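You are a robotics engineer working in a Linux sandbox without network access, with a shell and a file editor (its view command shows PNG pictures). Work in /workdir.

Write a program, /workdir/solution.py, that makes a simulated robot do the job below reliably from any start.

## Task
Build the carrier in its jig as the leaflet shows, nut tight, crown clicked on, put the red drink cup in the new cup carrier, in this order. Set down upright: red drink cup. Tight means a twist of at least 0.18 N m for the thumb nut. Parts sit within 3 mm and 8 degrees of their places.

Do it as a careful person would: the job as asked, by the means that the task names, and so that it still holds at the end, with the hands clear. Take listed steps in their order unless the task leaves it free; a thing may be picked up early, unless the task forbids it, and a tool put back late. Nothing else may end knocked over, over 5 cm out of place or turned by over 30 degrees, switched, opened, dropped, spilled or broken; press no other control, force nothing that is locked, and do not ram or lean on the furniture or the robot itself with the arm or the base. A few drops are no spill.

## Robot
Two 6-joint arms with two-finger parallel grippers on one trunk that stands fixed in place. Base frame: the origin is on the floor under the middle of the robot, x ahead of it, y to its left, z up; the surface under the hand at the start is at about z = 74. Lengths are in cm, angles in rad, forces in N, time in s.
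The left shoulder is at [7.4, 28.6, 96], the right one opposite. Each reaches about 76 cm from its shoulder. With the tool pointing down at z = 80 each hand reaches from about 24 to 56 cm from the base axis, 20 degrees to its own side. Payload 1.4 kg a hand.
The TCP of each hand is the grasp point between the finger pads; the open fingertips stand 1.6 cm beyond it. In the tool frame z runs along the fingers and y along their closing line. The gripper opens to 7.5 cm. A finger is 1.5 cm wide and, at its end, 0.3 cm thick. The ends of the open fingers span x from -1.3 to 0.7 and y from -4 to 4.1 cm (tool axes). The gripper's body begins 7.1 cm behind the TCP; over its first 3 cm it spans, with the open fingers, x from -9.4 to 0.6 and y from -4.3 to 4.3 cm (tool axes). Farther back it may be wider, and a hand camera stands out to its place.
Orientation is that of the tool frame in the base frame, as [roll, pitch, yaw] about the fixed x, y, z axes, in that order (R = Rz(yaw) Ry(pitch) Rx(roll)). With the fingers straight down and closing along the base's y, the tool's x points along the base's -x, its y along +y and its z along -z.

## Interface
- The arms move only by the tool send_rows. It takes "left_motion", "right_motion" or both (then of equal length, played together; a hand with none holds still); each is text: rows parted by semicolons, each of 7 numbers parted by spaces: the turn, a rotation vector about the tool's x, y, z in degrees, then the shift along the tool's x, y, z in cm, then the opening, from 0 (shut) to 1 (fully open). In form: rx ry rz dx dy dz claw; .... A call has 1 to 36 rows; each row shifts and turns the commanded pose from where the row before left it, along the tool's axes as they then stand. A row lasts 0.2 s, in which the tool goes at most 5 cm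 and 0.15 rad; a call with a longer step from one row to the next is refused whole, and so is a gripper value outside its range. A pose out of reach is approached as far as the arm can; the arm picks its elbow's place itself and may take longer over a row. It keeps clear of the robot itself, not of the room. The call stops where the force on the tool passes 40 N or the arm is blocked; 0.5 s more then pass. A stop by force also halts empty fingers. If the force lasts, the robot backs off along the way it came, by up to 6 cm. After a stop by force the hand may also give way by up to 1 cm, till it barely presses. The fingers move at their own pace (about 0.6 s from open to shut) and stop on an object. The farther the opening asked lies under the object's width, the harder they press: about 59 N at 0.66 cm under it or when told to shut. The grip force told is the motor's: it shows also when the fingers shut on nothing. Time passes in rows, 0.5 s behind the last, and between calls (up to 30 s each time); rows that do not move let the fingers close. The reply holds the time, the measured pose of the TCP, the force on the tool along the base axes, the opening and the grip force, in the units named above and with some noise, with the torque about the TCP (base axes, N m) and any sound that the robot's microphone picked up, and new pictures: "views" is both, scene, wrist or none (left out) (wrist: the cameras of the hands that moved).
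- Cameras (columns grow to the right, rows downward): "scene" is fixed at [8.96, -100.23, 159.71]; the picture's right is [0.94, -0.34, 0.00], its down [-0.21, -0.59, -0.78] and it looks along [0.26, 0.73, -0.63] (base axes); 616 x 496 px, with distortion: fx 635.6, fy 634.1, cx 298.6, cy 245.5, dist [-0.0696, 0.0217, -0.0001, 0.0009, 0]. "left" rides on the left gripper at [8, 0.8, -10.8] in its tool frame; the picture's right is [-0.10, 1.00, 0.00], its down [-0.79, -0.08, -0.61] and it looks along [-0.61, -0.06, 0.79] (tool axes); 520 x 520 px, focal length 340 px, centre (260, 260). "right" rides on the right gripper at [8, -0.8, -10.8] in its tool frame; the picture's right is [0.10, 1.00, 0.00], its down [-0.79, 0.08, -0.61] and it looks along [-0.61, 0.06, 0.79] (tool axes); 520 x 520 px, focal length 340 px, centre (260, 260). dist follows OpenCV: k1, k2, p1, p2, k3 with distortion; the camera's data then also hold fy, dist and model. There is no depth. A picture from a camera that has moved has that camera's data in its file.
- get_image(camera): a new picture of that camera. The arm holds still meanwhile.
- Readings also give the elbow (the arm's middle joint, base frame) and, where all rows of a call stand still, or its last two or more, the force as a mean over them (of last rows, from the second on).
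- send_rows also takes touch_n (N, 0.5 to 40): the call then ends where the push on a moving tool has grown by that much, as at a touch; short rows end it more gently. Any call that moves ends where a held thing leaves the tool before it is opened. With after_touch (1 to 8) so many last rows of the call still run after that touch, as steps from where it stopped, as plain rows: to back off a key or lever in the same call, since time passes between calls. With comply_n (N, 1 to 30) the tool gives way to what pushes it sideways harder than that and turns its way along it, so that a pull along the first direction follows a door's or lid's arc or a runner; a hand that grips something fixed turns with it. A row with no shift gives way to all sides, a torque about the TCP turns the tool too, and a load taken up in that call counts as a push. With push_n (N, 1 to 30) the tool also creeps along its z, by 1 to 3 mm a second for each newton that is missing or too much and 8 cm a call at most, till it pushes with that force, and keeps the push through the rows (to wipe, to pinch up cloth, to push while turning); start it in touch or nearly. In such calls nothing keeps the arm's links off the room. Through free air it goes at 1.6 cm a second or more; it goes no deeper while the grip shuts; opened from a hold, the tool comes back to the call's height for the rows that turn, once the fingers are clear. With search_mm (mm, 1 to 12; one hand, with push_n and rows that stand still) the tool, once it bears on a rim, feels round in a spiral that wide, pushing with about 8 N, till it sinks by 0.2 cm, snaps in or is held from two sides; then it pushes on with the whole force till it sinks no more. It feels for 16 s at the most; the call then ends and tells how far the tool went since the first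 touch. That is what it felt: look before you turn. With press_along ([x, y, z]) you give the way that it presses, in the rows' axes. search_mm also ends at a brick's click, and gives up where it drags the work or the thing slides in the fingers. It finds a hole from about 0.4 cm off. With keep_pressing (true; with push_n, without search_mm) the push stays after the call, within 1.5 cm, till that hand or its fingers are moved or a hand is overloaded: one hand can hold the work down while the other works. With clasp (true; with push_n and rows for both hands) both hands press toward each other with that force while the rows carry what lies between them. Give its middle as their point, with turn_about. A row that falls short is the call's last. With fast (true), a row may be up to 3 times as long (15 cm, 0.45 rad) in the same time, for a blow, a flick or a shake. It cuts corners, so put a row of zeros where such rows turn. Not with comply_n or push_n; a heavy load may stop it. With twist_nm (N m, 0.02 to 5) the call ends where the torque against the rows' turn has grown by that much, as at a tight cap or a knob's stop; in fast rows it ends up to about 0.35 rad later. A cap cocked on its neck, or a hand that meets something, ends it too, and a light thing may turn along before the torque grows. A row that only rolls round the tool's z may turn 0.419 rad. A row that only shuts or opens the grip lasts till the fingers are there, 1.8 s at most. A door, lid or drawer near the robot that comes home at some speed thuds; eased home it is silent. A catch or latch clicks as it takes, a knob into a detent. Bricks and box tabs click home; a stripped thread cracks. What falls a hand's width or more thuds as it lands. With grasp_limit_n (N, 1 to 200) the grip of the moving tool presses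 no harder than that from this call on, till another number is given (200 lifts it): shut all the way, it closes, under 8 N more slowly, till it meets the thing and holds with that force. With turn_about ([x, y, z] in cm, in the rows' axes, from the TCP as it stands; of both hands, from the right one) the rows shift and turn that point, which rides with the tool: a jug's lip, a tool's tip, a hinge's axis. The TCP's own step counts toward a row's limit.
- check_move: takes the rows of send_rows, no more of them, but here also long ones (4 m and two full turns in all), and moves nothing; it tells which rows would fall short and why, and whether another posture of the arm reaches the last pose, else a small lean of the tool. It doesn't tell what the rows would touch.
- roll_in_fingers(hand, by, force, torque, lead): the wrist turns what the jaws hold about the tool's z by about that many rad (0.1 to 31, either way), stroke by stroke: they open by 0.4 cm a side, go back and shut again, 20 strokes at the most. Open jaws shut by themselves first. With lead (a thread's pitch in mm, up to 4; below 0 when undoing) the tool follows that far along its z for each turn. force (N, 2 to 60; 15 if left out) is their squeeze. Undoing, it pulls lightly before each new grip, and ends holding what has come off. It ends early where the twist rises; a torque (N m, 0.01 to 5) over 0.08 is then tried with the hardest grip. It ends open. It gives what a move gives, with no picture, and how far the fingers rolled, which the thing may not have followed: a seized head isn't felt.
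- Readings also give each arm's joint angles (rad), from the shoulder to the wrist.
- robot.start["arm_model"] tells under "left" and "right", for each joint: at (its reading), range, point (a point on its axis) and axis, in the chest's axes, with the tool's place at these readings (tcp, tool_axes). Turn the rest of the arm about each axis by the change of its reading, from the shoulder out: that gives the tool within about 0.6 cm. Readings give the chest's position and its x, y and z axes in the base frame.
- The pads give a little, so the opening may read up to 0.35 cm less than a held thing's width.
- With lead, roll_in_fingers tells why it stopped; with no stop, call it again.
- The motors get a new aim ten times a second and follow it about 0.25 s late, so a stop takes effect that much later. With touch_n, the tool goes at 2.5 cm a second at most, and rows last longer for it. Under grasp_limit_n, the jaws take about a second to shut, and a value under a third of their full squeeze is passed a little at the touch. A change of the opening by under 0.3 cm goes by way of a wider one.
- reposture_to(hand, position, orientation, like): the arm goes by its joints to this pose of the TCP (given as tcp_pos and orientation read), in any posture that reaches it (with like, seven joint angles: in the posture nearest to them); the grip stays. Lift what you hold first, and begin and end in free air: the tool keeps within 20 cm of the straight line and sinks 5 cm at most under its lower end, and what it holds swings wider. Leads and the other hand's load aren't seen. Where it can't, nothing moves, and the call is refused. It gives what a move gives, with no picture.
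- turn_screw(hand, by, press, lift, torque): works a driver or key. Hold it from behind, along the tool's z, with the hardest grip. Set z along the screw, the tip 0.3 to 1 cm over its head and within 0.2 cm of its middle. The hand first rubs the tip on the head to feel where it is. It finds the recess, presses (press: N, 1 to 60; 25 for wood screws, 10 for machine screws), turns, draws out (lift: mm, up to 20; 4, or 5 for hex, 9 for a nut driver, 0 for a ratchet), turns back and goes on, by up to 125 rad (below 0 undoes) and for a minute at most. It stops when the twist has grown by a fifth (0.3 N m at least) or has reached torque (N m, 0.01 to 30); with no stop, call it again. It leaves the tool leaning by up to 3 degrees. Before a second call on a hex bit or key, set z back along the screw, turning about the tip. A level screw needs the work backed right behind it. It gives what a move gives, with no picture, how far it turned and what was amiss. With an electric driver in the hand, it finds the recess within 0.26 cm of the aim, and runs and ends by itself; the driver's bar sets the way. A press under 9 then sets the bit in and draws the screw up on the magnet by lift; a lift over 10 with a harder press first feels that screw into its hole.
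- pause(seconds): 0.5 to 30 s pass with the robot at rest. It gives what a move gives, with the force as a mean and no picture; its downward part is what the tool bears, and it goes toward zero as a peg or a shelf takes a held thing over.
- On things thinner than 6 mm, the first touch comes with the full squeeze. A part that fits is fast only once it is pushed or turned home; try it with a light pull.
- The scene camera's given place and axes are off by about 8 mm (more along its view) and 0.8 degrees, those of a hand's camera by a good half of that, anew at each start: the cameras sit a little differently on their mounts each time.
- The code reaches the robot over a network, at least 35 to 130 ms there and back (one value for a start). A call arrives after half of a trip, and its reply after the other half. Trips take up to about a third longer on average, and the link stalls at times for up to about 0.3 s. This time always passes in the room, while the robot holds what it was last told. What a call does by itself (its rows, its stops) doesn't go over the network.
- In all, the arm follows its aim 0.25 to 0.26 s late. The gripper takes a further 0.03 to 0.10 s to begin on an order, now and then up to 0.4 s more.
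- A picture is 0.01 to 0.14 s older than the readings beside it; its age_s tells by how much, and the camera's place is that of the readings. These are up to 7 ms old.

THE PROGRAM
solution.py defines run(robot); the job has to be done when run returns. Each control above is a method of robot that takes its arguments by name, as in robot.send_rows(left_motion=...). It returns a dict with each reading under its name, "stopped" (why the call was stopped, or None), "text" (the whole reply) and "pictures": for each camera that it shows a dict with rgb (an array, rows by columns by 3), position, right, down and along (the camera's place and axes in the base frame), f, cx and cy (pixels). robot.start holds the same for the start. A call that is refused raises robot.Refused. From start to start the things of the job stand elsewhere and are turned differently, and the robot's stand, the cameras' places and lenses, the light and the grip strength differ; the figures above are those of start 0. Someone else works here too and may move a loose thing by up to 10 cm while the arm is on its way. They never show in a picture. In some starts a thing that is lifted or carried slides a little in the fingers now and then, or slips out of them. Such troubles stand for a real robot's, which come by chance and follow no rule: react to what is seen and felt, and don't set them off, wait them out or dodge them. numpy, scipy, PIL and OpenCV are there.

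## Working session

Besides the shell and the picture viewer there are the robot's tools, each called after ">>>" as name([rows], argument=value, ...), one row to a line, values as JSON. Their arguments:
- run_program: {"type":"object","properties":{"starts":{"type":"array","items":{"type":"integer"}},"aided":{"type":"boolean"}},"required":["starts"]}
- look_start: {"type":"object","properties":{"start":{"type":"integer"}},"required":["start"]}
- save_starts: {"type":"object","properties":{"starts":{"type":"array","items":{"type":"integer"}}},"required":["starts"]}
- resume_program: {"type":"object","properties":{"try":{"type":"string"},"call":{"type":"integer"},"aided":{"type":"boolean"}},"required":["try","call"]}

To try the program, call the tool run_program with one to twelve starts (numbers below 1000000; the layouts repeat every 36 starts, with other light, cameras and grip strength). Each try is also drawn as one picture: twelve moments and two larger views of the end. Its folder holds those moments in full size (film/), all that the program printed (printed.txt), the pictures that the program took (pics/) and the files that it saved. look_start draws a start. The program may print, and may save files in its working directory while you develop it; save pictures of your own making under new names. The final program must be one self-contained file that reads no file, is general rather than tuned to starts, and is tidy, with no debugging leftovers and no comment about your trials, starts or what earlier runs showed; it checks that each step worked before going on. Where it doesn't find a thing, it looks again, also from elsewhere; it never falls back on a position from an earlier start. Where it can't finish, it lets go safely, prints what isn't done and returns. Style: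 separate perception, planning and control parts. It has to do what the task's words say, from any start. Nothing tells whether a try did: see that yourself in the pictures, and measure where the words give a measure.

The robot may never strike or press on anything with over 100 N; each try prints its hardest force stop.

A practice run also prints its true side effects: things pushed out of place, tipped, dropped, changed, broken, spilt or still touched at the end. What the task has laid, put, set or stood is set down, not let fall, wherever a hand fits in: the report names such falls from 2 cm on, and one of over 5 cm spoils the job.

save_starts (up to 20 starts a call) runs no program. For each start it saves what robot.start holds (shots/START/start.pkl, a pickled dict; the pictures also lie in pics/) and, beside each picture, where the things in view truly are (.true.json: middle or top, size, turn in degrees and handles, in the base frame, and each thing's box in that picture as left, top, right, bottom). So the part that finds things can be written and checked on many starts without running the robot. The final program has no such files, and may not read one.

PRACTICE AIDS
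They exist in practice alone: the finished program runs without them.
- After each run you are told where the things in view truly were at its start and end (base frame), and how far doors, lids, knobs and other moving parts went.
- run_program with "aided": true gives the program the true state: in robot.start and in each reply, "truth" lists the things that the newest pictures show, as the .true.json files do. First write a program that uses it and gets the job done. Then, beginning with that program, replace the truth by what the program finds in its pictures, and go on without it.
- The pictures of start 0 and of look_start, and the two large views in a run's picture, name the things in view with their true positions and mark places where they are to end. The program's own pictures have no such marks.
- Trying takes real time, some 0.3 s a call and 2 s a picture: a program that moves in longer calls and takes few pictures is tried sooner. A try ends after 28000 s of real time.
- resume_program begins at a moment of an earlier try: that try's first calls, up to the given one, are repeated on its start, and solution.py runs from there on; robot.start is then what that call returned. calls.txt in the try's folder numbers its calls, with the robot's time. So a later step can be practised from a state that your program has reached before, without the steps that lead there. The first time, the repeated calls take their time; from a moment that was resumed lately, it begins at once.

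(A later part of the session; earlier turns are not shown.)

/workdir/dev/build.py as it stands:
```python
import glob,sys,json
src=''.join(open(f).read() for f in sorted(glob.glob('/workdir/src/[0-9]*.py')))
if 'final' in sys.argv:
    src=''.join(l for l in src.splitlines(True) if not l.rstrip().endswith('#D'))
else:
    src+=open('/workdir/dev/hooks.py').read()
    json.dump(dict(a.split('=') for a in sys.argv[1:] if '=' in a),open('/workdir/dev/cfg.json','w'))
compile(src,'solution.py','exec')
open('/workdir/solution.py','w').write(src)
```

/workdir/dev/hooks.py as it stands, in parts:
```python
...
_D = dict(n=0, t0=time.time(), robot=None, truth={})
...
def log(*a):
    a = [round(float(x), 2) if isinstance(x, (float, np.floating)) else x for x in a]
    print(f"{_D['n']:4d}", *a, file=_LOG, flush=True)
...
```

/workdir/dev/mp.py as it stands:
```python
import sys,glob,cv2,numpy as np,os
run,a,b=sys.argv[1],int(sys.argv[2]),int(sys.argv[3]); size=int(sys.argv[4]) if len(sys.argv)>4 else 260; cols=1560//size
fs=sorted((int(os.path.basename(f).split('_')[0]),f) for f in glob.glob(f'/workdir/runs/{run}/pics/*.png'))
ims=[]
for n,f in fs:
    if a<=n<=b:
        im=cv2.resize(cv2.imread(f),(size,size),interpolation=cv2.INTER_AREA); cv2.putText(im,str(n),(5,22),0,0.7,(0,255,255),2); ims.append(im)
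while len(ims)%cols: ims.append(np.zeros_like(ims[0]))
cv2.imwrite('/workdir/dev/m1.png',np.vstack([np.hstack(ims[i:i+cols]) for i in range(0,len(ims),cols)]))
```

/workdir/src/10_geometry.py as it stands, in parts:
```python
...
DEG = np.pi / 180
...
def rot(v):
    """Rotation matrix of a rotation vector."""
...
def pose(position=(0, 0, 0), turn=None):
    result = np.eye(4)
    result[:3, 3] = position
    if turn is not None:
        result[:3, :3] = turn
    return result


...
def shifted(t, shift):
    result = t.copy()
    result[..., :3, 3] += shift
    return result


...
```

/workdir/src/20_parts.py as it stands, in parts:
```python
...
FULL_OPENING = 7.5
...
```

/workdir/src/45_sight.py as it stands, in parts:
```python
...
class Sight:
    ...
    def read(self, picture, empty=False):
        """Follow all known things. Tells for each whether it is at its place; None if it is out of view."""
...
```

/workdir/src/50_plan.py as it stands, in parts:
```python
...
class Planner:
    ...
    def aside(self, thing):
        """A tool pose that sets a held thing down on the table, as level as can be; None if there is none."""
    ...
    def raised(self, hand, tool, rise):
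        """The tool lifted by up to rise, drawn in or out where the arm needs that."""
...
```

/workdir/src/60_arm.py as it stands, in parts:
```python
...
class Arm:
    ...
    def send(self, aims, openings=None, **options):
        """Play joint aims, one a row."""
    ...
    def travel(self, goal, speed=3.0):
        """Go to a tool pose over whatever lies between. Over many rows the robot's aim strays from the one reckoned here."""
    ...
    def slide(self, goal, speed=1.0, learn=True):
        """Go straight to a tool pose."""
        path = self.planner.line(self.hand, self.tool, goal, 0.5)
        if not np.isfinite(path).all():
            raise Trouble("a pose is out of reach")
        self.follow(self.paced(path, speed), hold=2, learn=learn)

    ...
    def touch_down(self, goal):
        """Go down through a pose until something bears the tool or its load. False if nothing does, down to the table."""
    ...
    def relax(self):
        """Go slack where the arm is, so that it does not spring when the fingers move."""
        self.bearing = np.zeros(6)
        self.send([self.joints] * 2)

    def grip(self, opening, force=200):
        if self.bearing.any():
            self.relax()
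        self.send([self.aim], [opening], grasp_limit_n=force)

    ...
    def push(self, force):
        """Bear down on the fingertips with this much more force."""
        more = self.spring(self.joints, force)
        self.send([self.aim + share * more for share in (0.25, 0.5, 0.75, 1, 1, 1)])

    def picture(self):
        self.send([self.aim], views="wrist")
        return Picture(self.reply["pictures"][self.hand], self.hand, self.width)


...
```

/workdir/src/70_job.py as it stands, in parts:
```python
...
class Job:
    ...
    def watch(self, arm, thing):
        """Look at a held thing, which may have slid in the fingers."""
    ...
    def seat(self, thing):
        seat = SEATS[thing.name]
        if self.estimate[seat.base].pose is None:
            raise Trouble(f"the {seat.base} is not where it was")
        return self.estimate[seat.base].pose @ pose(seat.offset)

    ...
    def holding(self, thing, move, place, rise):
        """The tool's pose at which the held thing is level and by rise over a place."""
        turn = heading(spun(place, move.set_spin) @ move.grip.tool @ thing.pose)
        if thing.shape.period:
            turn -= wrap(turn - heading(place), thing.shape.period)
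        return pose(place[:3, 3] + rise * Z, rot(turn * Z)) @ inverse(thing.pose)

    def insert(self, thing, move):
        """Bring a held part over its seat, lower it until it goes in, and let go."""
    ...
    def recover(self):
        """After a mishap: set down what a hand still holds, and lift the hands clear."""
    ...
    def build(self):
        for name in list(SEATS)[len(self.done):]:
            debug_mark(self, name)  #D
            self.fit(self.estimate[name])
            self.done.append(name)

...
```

View /workdir/runs/039_start86/film.png

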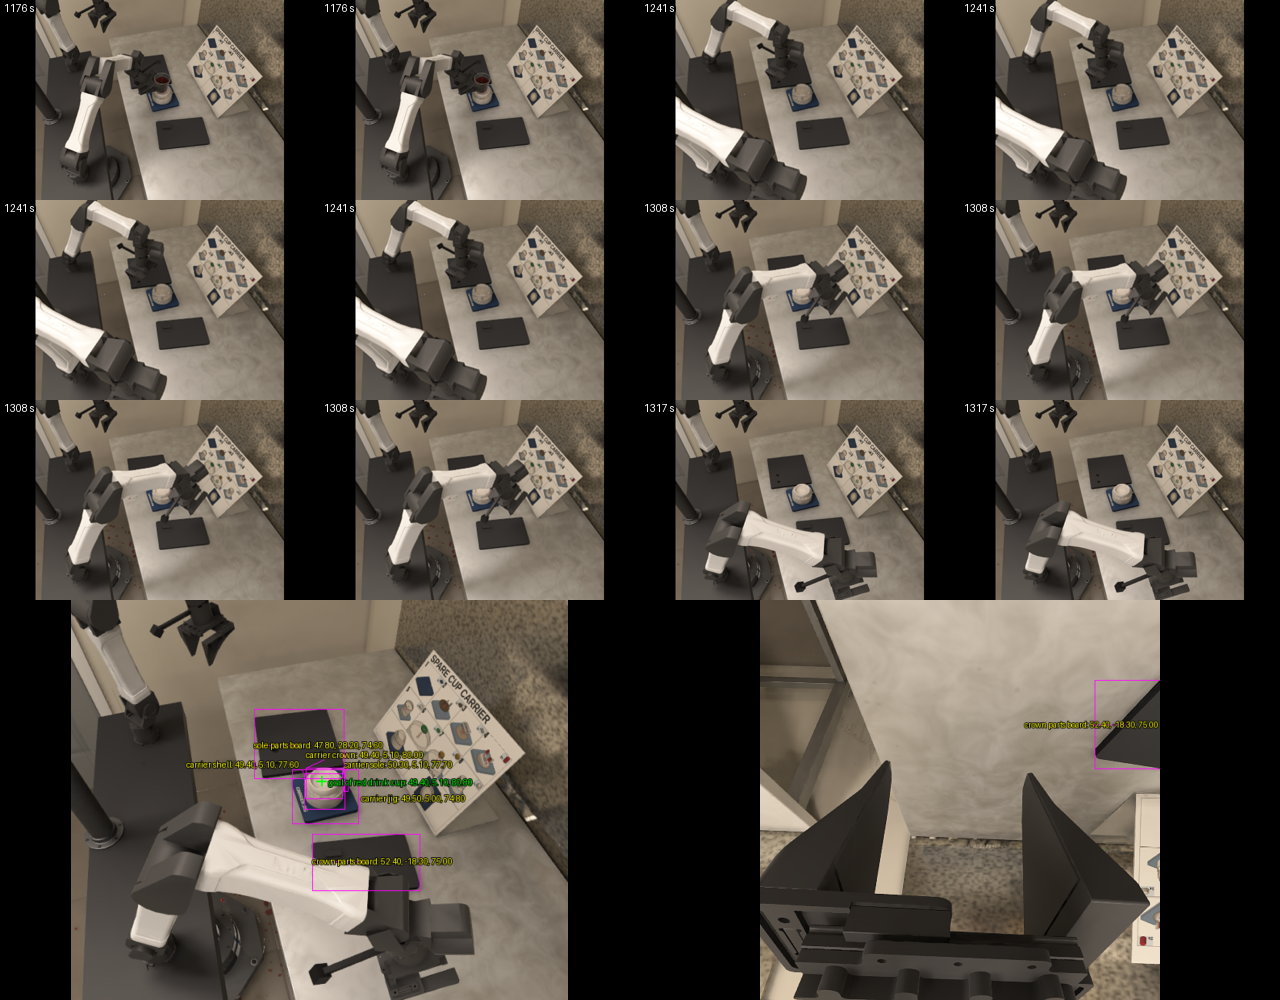

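View /workdir/dev/m1.png

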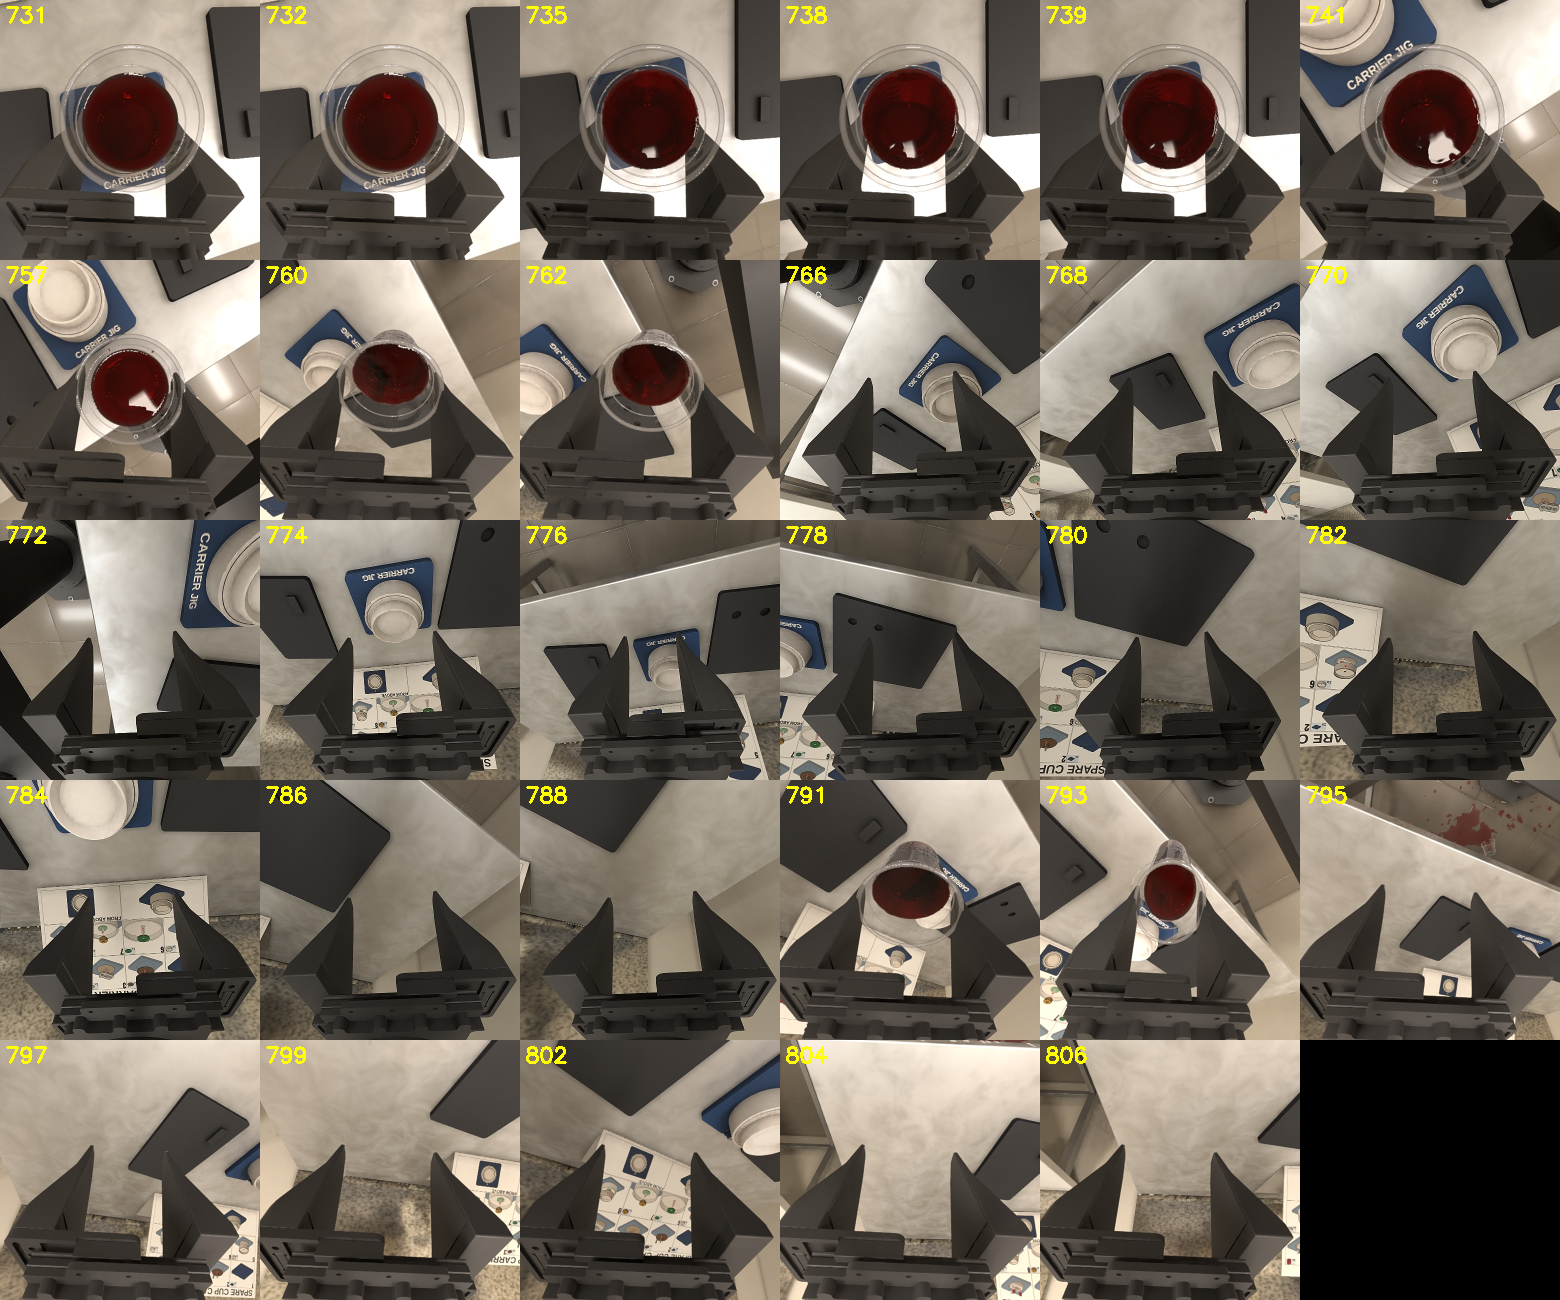

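```bash
cd /workdir; cat > dev/s_tilt.py <<'EOF'
# cup in hand over the carrier: tilt it truly in the fingers by pressing it on the table, then go on as the program would
E = job.estimate; cup = E['cup']; arm = job.arms[cup.holder]
_D['focus'] = 'cup'
job.watch(arm, cup)
angle = float(_D['cfg']['tilt'])
arm.slide(job.planner.raised(arm.hand, arm.tool, 2.5), speed=0.8)
keep = cup.pose.copy()
pad = np.array([0, 0, 1.0])
cup.pose = pose(pad, rot(angle * DEG * Y)) @ pose(-pad) @ cup.pose
arm.slide(job.holding(cup, move, job.seat(cup), 4.0), speed=0.6)
tool = job.planner.aside(cup)
log('aside', tool[:3, 3], np.arcsin(tool[2, 0]) / DEG)
arm.travel(shifted(tool, 3 * Z), speed=1.5)
log('touch', arm.touch_down(shifted(tool, 1.2 * Z)))
arm.push(3)
cup.pose = keep
def tell(what):
    arm.picture()
    log(what, [(x['centre'], x['tilt']) for x in robot.last.get('truth', []) if 'drink' in x['name']], arm.width)
tell('on table')
arm.slide(shifted(arm.tool, 5 * Z), speed=0.8)
place = E.place(cup)
arm.slide(job.holding(cup, move, place, 0) if False else pose(place[:3, 3]) @ pose(turn=rot(np.cross(place[:3, 2], Z))) @ pose(-place[:3, 3]) @ arm.tool, speed=0.6)
tell('levelled')
if _D['cfg'].get('blind'): cup.as_taken = None
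try:
    job.insert(cup, move)
except Trouble as t:
    log('TROUBLE', t); job.recover(); log('RECOVERED')
job.build()
EOF
python3 dev/build.py ck=/workdir/runs/035_start86/ck_0672_over_cup.pkl script=/workdir/dev/s_tilt.py tilt=16
```

```text
(no output)
```

>>> resume_program(try="035_start86", call=672, aided=true)

```text
start 86: the program ran to its end; ended at 1254 s after 40 calls; force stops 0; side effects: none; picture: runs/040_start86/film.png
truly, at the start (base frame, cm): carrier jig middle [49.5, 5.0, 74.8], turned -90.0 degrees; carrier sole middle [53.3, 34.7, 77.7], turned -96.0 degrees; ballast weight middle [41.0, 35.5, 75.7], turned -96.0 degrees; sensor magnet middle [40.5, 25.5, 75.4], turned -96.0 degrees; sensor magnet middle [31.7, 30.4, 75.0], turned 33.0 degrees; carrier shell middle [52.3, 20.9, 77.2], turned -96.0 degrees; washer middle [46.1, -13.7, 76.2], turned -100.0 degrees; thumb nut middle [32.4, 5.9, 74.8], turned 15.0 degrees; carrier crown middle [57.5, -19.2, 77.0], turned 170.0 degrees; red drink cup middle [62.5, -38.4, 78.1], turned -132.0 degrees; new cup carrier top [57.5, -19.2, 77.8], turned 170.0 degrees; sole parts board middle [47.8, 28.2, 74.6], turned -96.0 degrees
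truly, at the end (base frame, cm): carrier jig middle [49.5, 5.0, 74.8], turned -90.0 degrees; carrier sole middle [50.3, 5.1, 77.7], turned -92.0 degrees; carrier shell middle [49.4, 5.1, 77.6], turned -130.0 degrees; carrier crown middle [49.4, 5.1, 80.0], turned -149.0 degrees; red drink cup middle [49.8, 5.0, 85.0], turned -79.0 degrees; new cup carrier top [49.4, 5.1, 80.8], turned -149.0 degrees; crown parts board middle [52.4, -18.3, 75.0], turned -100.0 degrees; sole parts board middle [47.8, 28.2, 74.6], turned -96.0 degrees
```

```bash
cd /workdir; cut -c1-200 runs/040_start86/log.txt | head -80; python3 dev/mp.py 040_start86 0 9999 260
```

```text
 673     drink [0. 0. 0.]
 673   look r she cup crod | cup true [-0.3  0.1 11.9] y11.0 t2 est [-0.24  0.05 12.  ] y52.8 t1.7
 675 aside [35.22  3.92 78.07] 28.71
 675    route 4.2 4.0 12
 682 touch True
 684 on table [([35.2, 3.0, 78.6], 13)] 6.55
 687 levelled [([34.1, 4.6, 82.9], 3)] 6.55
 687    route 4.2 4.0 12
 689     drink [-0.06  0.7  -0.42]
 689   look r cup crod | cup true [-0.3  0.  14.7] y11.0 t4 est [-0.33 -0.05 14.84] y52.7 t1.5
 691     drink [-0.07  0.63 -0.68]
 691   look r she cup crod | cup true [ 0.   0.1 12.8] y11.0 t3 est [-0.06  0.08 12.98] y52.5 t0.3
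 691 ===== over cup clock 1219 real 142
 693     drink [-0.02  0.63 -0.53]
 693   look r she cup crod | cup true [-0.1 -0.1 12.5] y11.0 t3 est [-0.19 -0.04 12.59] y52.7 t0.6
 697    creep [1.52 1.02 1.18]
 702    creep [ 0.39 -0.56  0.96]
 702 hover [ 0.39 -0.56 12.46] [-0.1  1.2 -0.5]
 704     drink [ 0.03  0.52 -0.24]
 704   look r she cup crod | cup true [ 0.1  0.  11.1] y10.0 t3 est [ 0.01  0.1  11.1 ] y52.5 t0.1
 704 pressed [0.19 0.7  1.9 ] [0.1 0.9 0.7]
 709   look r jig she cro cup crod | cup true [ 0.3  0.  11. ] y11.0 t0 est [ 0.24 -0.03 11.22] y52.5 t0.4
 709 ===== cup clock 1245 real 176
 709   seated? cup [ 1.13 -2.04  3.11] 0.4 0.0
 709   seated? cup [ 1.13 -2.04  3.11] 0.4 0.0
 710    route 2.9 2.5 10
 712   look r jig she cro cup sold | cup true [ 0.3  0.  11. ] y11.0 t0 est [ 0.32 -0.06 10.95] y52.5 t0.2
 712   seated? cup [ 1.97 -3.08  0.2 ] 0.08 0.0
 712 END clock 1254 real 182
```

```bash
cd /workdir; python3 - <<'EOF'
s=open('dev/s_tilt.py').read()
s=s.replace("arm.push(3)\n","arm.relax(); arm.grip(FULL_OPENING); arm.send([arm.aim]*5); arm.grip(0, 12)\n")
open('dev/s_tilt.py','w').write(s)
EOF
python3 dev/build.py ck=/workdir/runs/035_start86/ck_0672_over_cup.pkl script=/workdir/dev/s_tilt.py tilt=19
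```

```text
(no output)
```

>>> resume_program(try="035_start86", call=672, aided=true)

```text
start 86: the program ran to its end; ended at 1348 s after 93 calls; force stops 0; side effects: none; picture: runs/041_start86/film.png
truly, at the start (base frame, cm): carrier jig middle [49.5, 5.0, 74.8], turned -90.0 degrees; carrier sole middle [53.3, 34.7, 77.7], turned -96.0 degrees; ballast weight middle [41.0, 35.5, 75.7], turned -96.0 degrees; sensor magnet middle [40.5, 25.5, 75.4], turned -96.0 degrees; sensor magnet middle [31.7, 30.4, 75.0], turned 33.0 degrees; carrier shell middle [52.3, 20.9, 77.2], turned -96.0 degrees; washer middle [46.1, -13.7, 76.2], turned -100.0 degrees; thumb nut middle [32.4, 5.9, 74.8], turned 15.0 degrees; carrier crown middle [57.5, -19.2, 77.0], turned 170.0 degrees; red drink cup middle [62.5, -38.4, 78.1], turned -132.0 degrees; new cup carrier top [57.5, -19.2, 77.8], turned 170.0 degrees; sole parts board middle [47.8, 28.2, 74.6], turned -96.0 degrees
truly, at the end (base frame, cm): carrier jig middle [49.5, 5.0, 74.8], turned -90.0 degrees; carrier sole middle [50.3, 5.1, 77.7], turned -92.0 degrees; carrier shell middle [49.4, 5.1, 77.6], turned -130.0 degrees; carrier crown middle [49.4, 5.1, 80.0], turned -149.0 degrees; red drink cup middle [49.3, 5.0, 85.0], turned -121.0 degrees; new cup carrier top [49.4, 5.1, 80.8], turned -149.0 degrees; sole parts board middle [47.8, 28.2, 74.6], turned -96.0 degrees; crown parts board middle [52.4, -18.3, 75.0], turned -100.0 degrees
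```

```bash
cd /workdir; cut -c1-200 runs/041_start86/log.txt | head -100; python3 dev/mp.py 041_start86 0 9999 260
```

```text
 673     drink [0. 0. 0.]
 673   look r she cup crod | cup true [-0.3  0.1 11.9] y11.0 t2 est [-0.24  0.05 12.  ] y52.8 t1.7
 675 aside [35.26  3.9  78.09] 25.71
 675    route 4.2 4.0 12
 682 touch True
 687 on table [([34.8, 3.6, 78.1], 0)] 6.96
 690 levelled [([34.4, 5.0, 83.3], 15)] 6.81
 690    route 4.2 4.0 12
 692   look r -cup crod | cup true [-0.7  0.1 13.6] y11.0 t15 est [-0.33 -0.13 14.65] y52.6 t1.4
 693   look r -cup crod | cup true [-0.7  0.1 13.5] y11.0 t15 est [-0.34 -0.12 14.62] y52.7 t1.5
 694     drink [-1.53  9.95  4.66]
 694   look r -cup crod | cup true [-0.7  0.  13.5] y11.0 t15 est [-1.21  0.15 14.07] y52.6 t1.7
 695     drink [-1.54  9.97  4.27]
 695   look r -cup crod | cup true [-0.7  0.  13.5] y11.0 t15 est [-1.24  0.16 13.96] y52.6 t1.8
 695 TROUBLE the cup has slipped
 698     drink [-1.7   9.69  6.69]
 698   look r -cup crod | cup true [-1.  -0.3 15.8] y11.0 t14 est [-1.45 -0.23 16.12] y52.6 t3.6
 699     drink [-1.7   9.69  7.05]
 699   look r -cup crod | cup true [-1.  -0.3 15.8] y11.0 t14 est [-1.4  -0.23 16.04] y52.6 t3.6
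 700     drink [-1.69  9.68  7.42]
 700   look r -cup crod | cup true [-1.  -0.3 15.8] y11.0 t14 est [-1.39 -0.23 15.96] y52.6 t3.6
 701     drink [-1.71  9.56  7.64]
 701   look r -cup crod | cup true [-1.  -0.3 15.9] y11.0 t14 est [-1.39 -0.23 15.95] y52.6 t3.6
 701    route 4.1 4.0 12
 703     drink [-0.89  8.85  5.23]
 703   look r jig she cro -cup crod | cup true [-14.   -1.5   8.3] y-9.0 t14 est [-14.34  -1.69   8.62] y32.4 t2.0
 704     drink [-0.89  8.84  4.75]
 704   look r jig she cro -cup crod | cup true [-14.   -1.5   8.3] y-9.0 t14 est [-14.34  -1.71   8.68] y32.4 t2.1
 705     drink [-1.18 10.07  6.35]
 705   look r she cro -cup crod | cup true [-14.   -1.5   8.3] y-9.0 t14 est [-14.43  -1.67   8.55] y32.4 t2.0
 706     drink [-0.89  8.93  4.17]
 706   look r jig she cro -cup crod | cup true [-14.   -1.5   8.3] y-9.0 t14 est [-14.37  -1.73   8.74] y32.4 t2.1
 720   look r jig she cro sold crod cup | cup true [-14.2  -1.5   4.1] y-24.0 t0 est [-14.11  -1.93   4.08] y-1.6 t0.1
 720 RECOVERED
 720 ===== cup clock 1262 real 278
 720   seated? cup [-116.79   80.52  -69.15] 0.28 0.0
 720   seated? cup [-116.79   80.52  -69.15] 0.28 0.0
 720 move cup left 8.0 45.0
 721    route 16.7 2.5 10
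 723    route 13.7 2.5 10
 726   look l jig she cro cup sold | cup true [-14.2  -1.5   4.1] y-24.0 t0 est [-14.13  -1.87   4.08] y-1.7 t0.1
 728   look l jig she cro cup sold | cup true [-14.2  -1.5   4.1] y-24.0 t0 est [-14.14  -1.87   4.08] y-1.7 t0.1
 730   look l jig she cro cup sold | cup true [-14.2  -1.5   4.1] y-24.0 t0 est [-14.14  -1.87   4.08] y-1.7 t0.1
 734    creep [-0.38 -0.47  0.1 ]
 736   look l she cup | cup true [-14.2  -1.5   4.1] y-24.0 t0 est [-14.14  -1.88   4.08] y-1.5 t0.1
 736 before grip [ 0.88 -1.06  0.06] [ 0.2 -0.6  1.7]
 737 gripped 6.51 [-0.2 -1.1  2.2]
 738     drink [0. 0. 0.]
 738   look l jig she cup | cup true [-14.1  -1.6   4.1] y-24.0 t0 est [-14.01  -1.96   4.06] y-2.6 t0.2
 740     drink [ 0.   -0.05  0.15]
 740   look l jig she cup sold | cup true [-14.2  -1.2   5.2] y-24.0 t0 est [-14.15  -1.57   5.22] y-3.0 t0.8
 740    route 4.1 4.0 12
 742     drink [ 0.21 -0.25  0.07]
 742   look l cup sold | cup true [-0.6  0.3 14.5] y-31.0 t3 est [-0.58  0.34 14.34] y-9.7 t2.0
 744     drink [0.1  0.02 0.72]
 744   look l cup sold | cup true [-0.1 -0.2 12.9] y-31.0 t2 est [-0.02 -0.11 12.81] y-9.9 t1.0
 744 ===== over cup clock 1314 real 325
 746     drink [0.1  0.02 0.67]
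 746   look l she cup sold | cup true [ 0.  -0.2 13. ] y-31.0 t1 est [ 0.09 -0.11 12.91] y-9.9 t0.8
 750    creep [-1.42  1.09 -0.78]
 755    creep [ 0.74 -0.93  0.33]
 755 hover [ 0.74 -0.93 11.83] [-0.6  0.6 -0.2]
 757     drink [ 0.15 -0.03  0.79]
 757   look l she cup sold | cup true [-0.1  0.1 11.1] y-31.0 t1 est [-0.11  0.1  11.04] y-10.0 t0.2
 757 pressed [-1.11 -0.23  1.16] [-0.7  1.4 -0.4]
 762   look l jig she cro cup sold | cup true [-0.2  0.  11. ] y-31.0 t0 est [-0.07  0.18 10.74] y-10.1 t2.4
 762   seated? cup [-1.59  1.24 -1.8 ] 2.07 0.0
 763    route 2.4 2.5 0
 765   look l jig she cro cup sold crod | cup true [-0.2  0.  11. ] y-31.0 t0 est [-0.16  0.07 10.93] y-9.7 t0.7
 765   seated? cup [-1.92  0.87  0.02] 0.34 0.0
 765 END clock 1348 real 365
```

View /workdir/dev/m1.png

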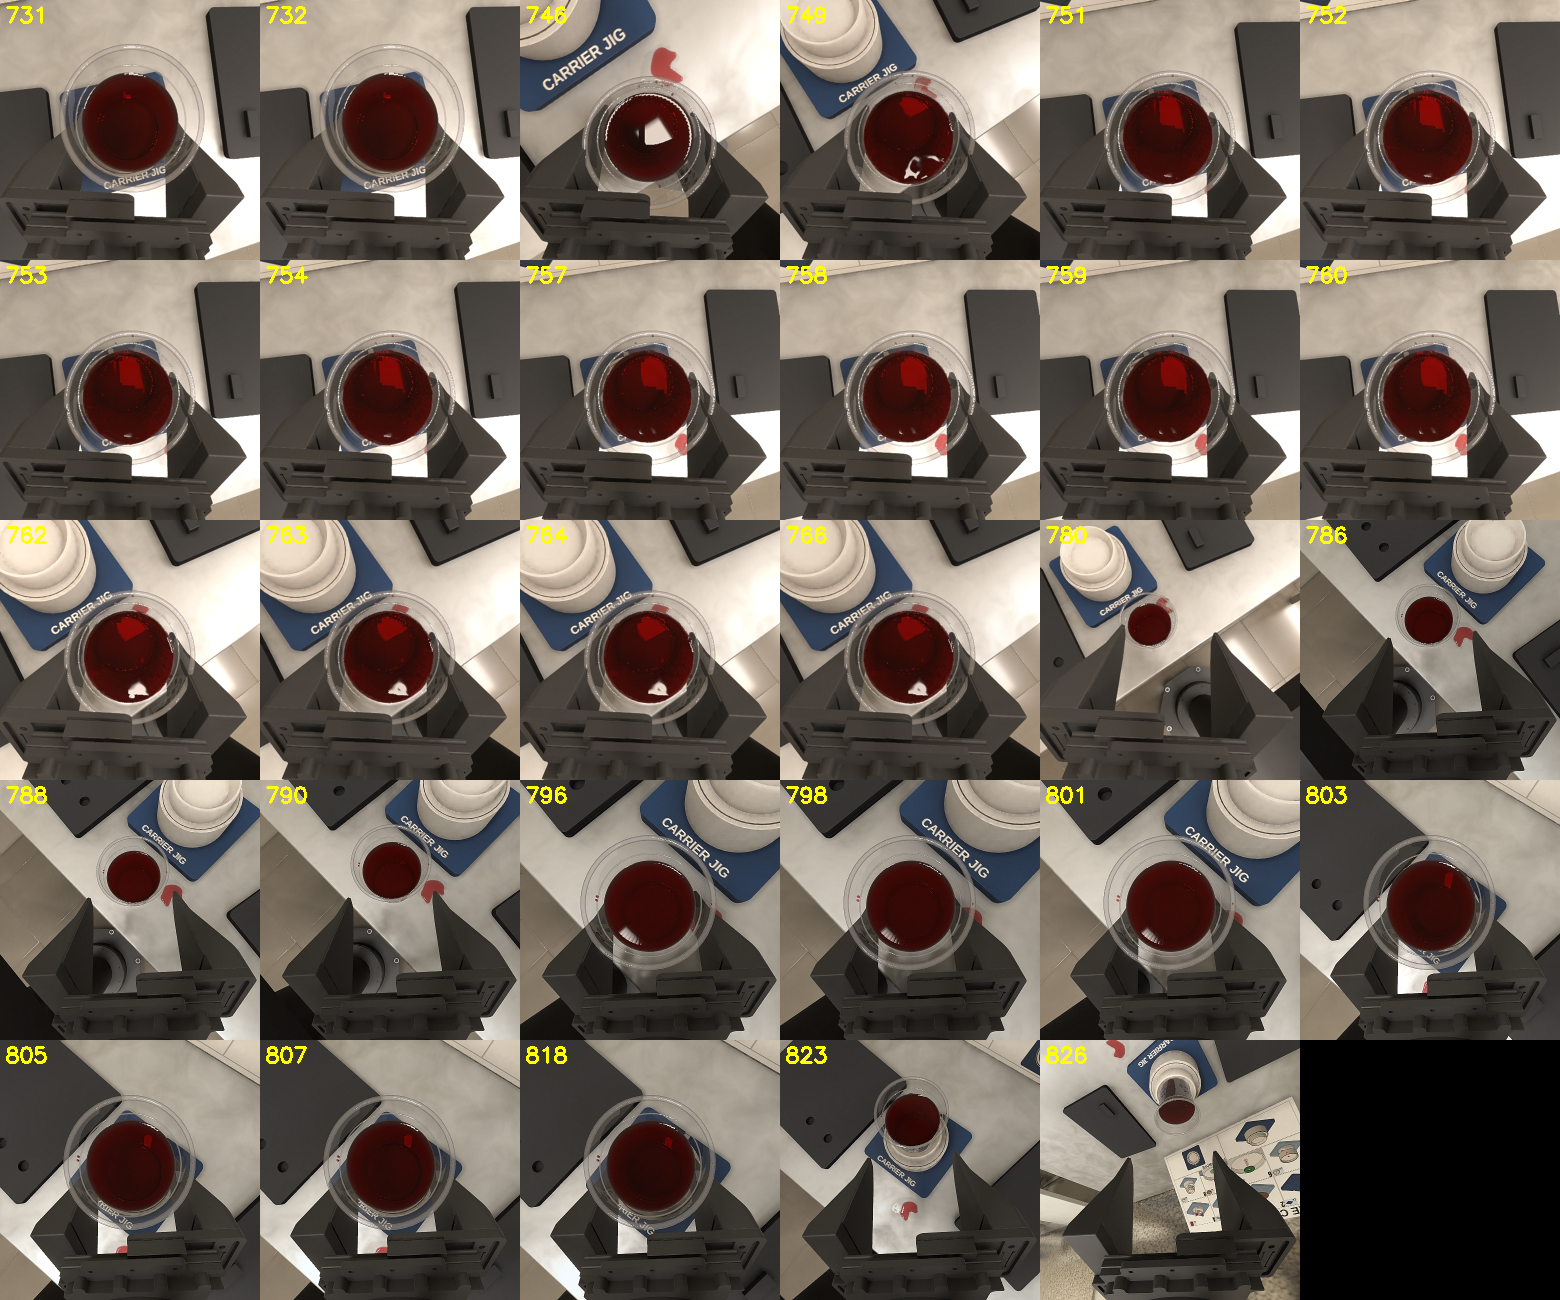

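```bash
cd /workdir; python3 dev/build.py ck=/workdir/runs/035_start86/ck_0672_over_cup.pkl script=/workdir/dev/s_tilt.py tilt=-15 blind=1
```

```text
(no output)
```

>>> resume_program(try="035_start86", call=672, aided=true)

```text
start 86: the program ran to its end; ended at 1276 s after 52 calls; force stops 0; side effects: none; picture: runs/042_start86/film.png
truly, at the start (base frame, cm): carrier jig middle [49.5, 5.0, 74.8], turned -90.0 degrees; carrier sole middle [53.3, 34.7, 77.7], turned -96.0 degrees; ballast weight middle [41.0, 35.5, 75.7], turned -96.0 degrees; sensor magnet middle [40.5, 25.5, 75.4], turned -96.0 degrees; sensor magnet middle [31.7, 30.4, 75.0], turned 33.0 degrees; carrier shell middle [52.3, 20.9, 77.2], turned -96.0 degrees; washer middle [46.1, -13.7, 76.2], turned -100.0 degrees; thumb nut middle [32.4, 5.9, 74.8], turned 15.0 degrees; carrier crown middle [57.5, -19.2, 77.0], turned 170.0 degrees; red drink cup middle [62.5, -38.4, 78.1], turned -132.0 degrees; new cup carrier top [57.5, -19.2, 77.8], turned 170.0 degrees; sole parts board middle [47.8, 28.2, 74.6], turned -96.0 degrees
truly, at the end (base frame, cm): carrier jig middle [49.5, 5.0, 74.8], turned -90.0 degrees; carrier sole middle [50.3, 5.1, 77.7], turned -92.0 degrees; carrier shell middle [49.4, 5.1, 77.6], turned -130.0 degrees; carrier crown middle [49.4, 5.1, 80.0], turned -149.0 degrees; red drink cup middle [49.0, 5.1, 85.4], turned -75.0 degrees; new cup carrier top [49.4, 5.1, 80.8], turned -149.0 degrees; crown parts board middle [52.4, -18.3, 75.0], turned -100.0 degrees; sole parts board middle [47.8, 28.2, 74.6], turned -96.0 degrees; carrier leaflet middle [82.2, 5.5, 87.3], turned -89.0 degrees
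```

```bash
cd /workdir; cut -c1-200 runs/042_start86/log.txt | head -100; python3 dev/mp.py 042_start86 0 9999 260
```

```text
 673     drink [0. 0. 0.]
 673   look r she cup crod | cup true [-0.3  0.1 11.9] y11.0 t2 est [-0.24  0.05 12.  ] y52.8 t1.7
 675 aside [ 35.08 -27.75  77.73] 59.41
 675    route 4.1 4.0 12
 679 touch True
 684 on table [([34.8, -29.4, 78.1], 0)] 6.7
 687 levelled [([35.7, -29.2, 83.0], 15)] 6.7
 687    route 4.2 4.0 12
 690   look r jig -cup crod | cup true [ 0.5 -1.3 12.3] y14.0 t15 est [-0.33 -0.79 14.07] y52.1 t2.9
 691   look r jig -cup crod | cup true [ 0.5 -1.3 12.3] y14.0 t15 est [-0.34 -0.77 14.05] y52.1 t2.9
 692     drink [0. 0. 0.]
 692   look r jig cup crod | cup true [ 0.5 -1.2 12.3] y14.0 t15 est [ 1.07 -1.3  12.5 ] y52.1 t3.3
 694     drink [0.04 0.04 0.92]
 694   look r jig she cro cup crod | cup true [-0.8  0.1 11.9] y16.0 t14 est [-0.25  0.03 12.  ] y53.1 t1.6
 694 ===== over cup clock 1227 real 176
 696     drink [0.1  0.25 1.38]
 696   look r jig she cro cup crod | cup true [-0.8  0.2 12.2] y16.0 t14 est [-0.22  0.11 12.22] y53.1 t0.8
 700    creep [0.48 2.3  2.24]
 705    creep [-1.13 -2.72 -3.87]
 710    creep [1.22 0.72 2.14]
 710 hover [ 1.22  0.72 13.64] [ 0.7  1.3 -0.8]
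 712     drink [ 0.13 -0.24  2.47]
 712   look r jig she cro cup crod | cup true [-0.5  0.1 11.5] y15.0 t13 est [ 0.14  0.01 11.45] y52.3 t1.0
 712 pressed [ 2.27 -0.44  5.4 ] [-2.3 -1.3  1.8]
 717   look r jig she cro cup crod | cup true [-0.5  0.1 11.4] y15.0 t11 est [ 0.02 -0.   11.3 ] y52.5 t2.1
 717 ===== cup clock 1260 real 314
 717   seated? cup [-0.83  0.79  3.82] 2.11 0.0
 717   seated? cup [-0.83  0.79  3.82] 2.11 0.0
 718    route 3.0 2.5 10
 720   look r jig she cro -cup sold | cup true [-0.5  0.1 11.4] y15.0 t11 est [ 0.04 -0.02 10.94] y52.5 t0.5
 720    route 21.1 1.5 0
 722   look r jig she cro -cup sold | cup true [-0.5  0.1 11.4] y15.0 t11 est [ 0.04 -0.02 10.93] y52.4 t0.5
 722    route 21.0 1.5 0
 724   look r jig she cro cup sold crod | cup true [-0.5  0.1 11.4] y15.0 t11 est [ 0.24  0.1  11.09] y52.3 t2.4
 724   seated? cup [2.57 0.37 1.73] 2.31 0.0
 724 END clock 1276 real 336
```

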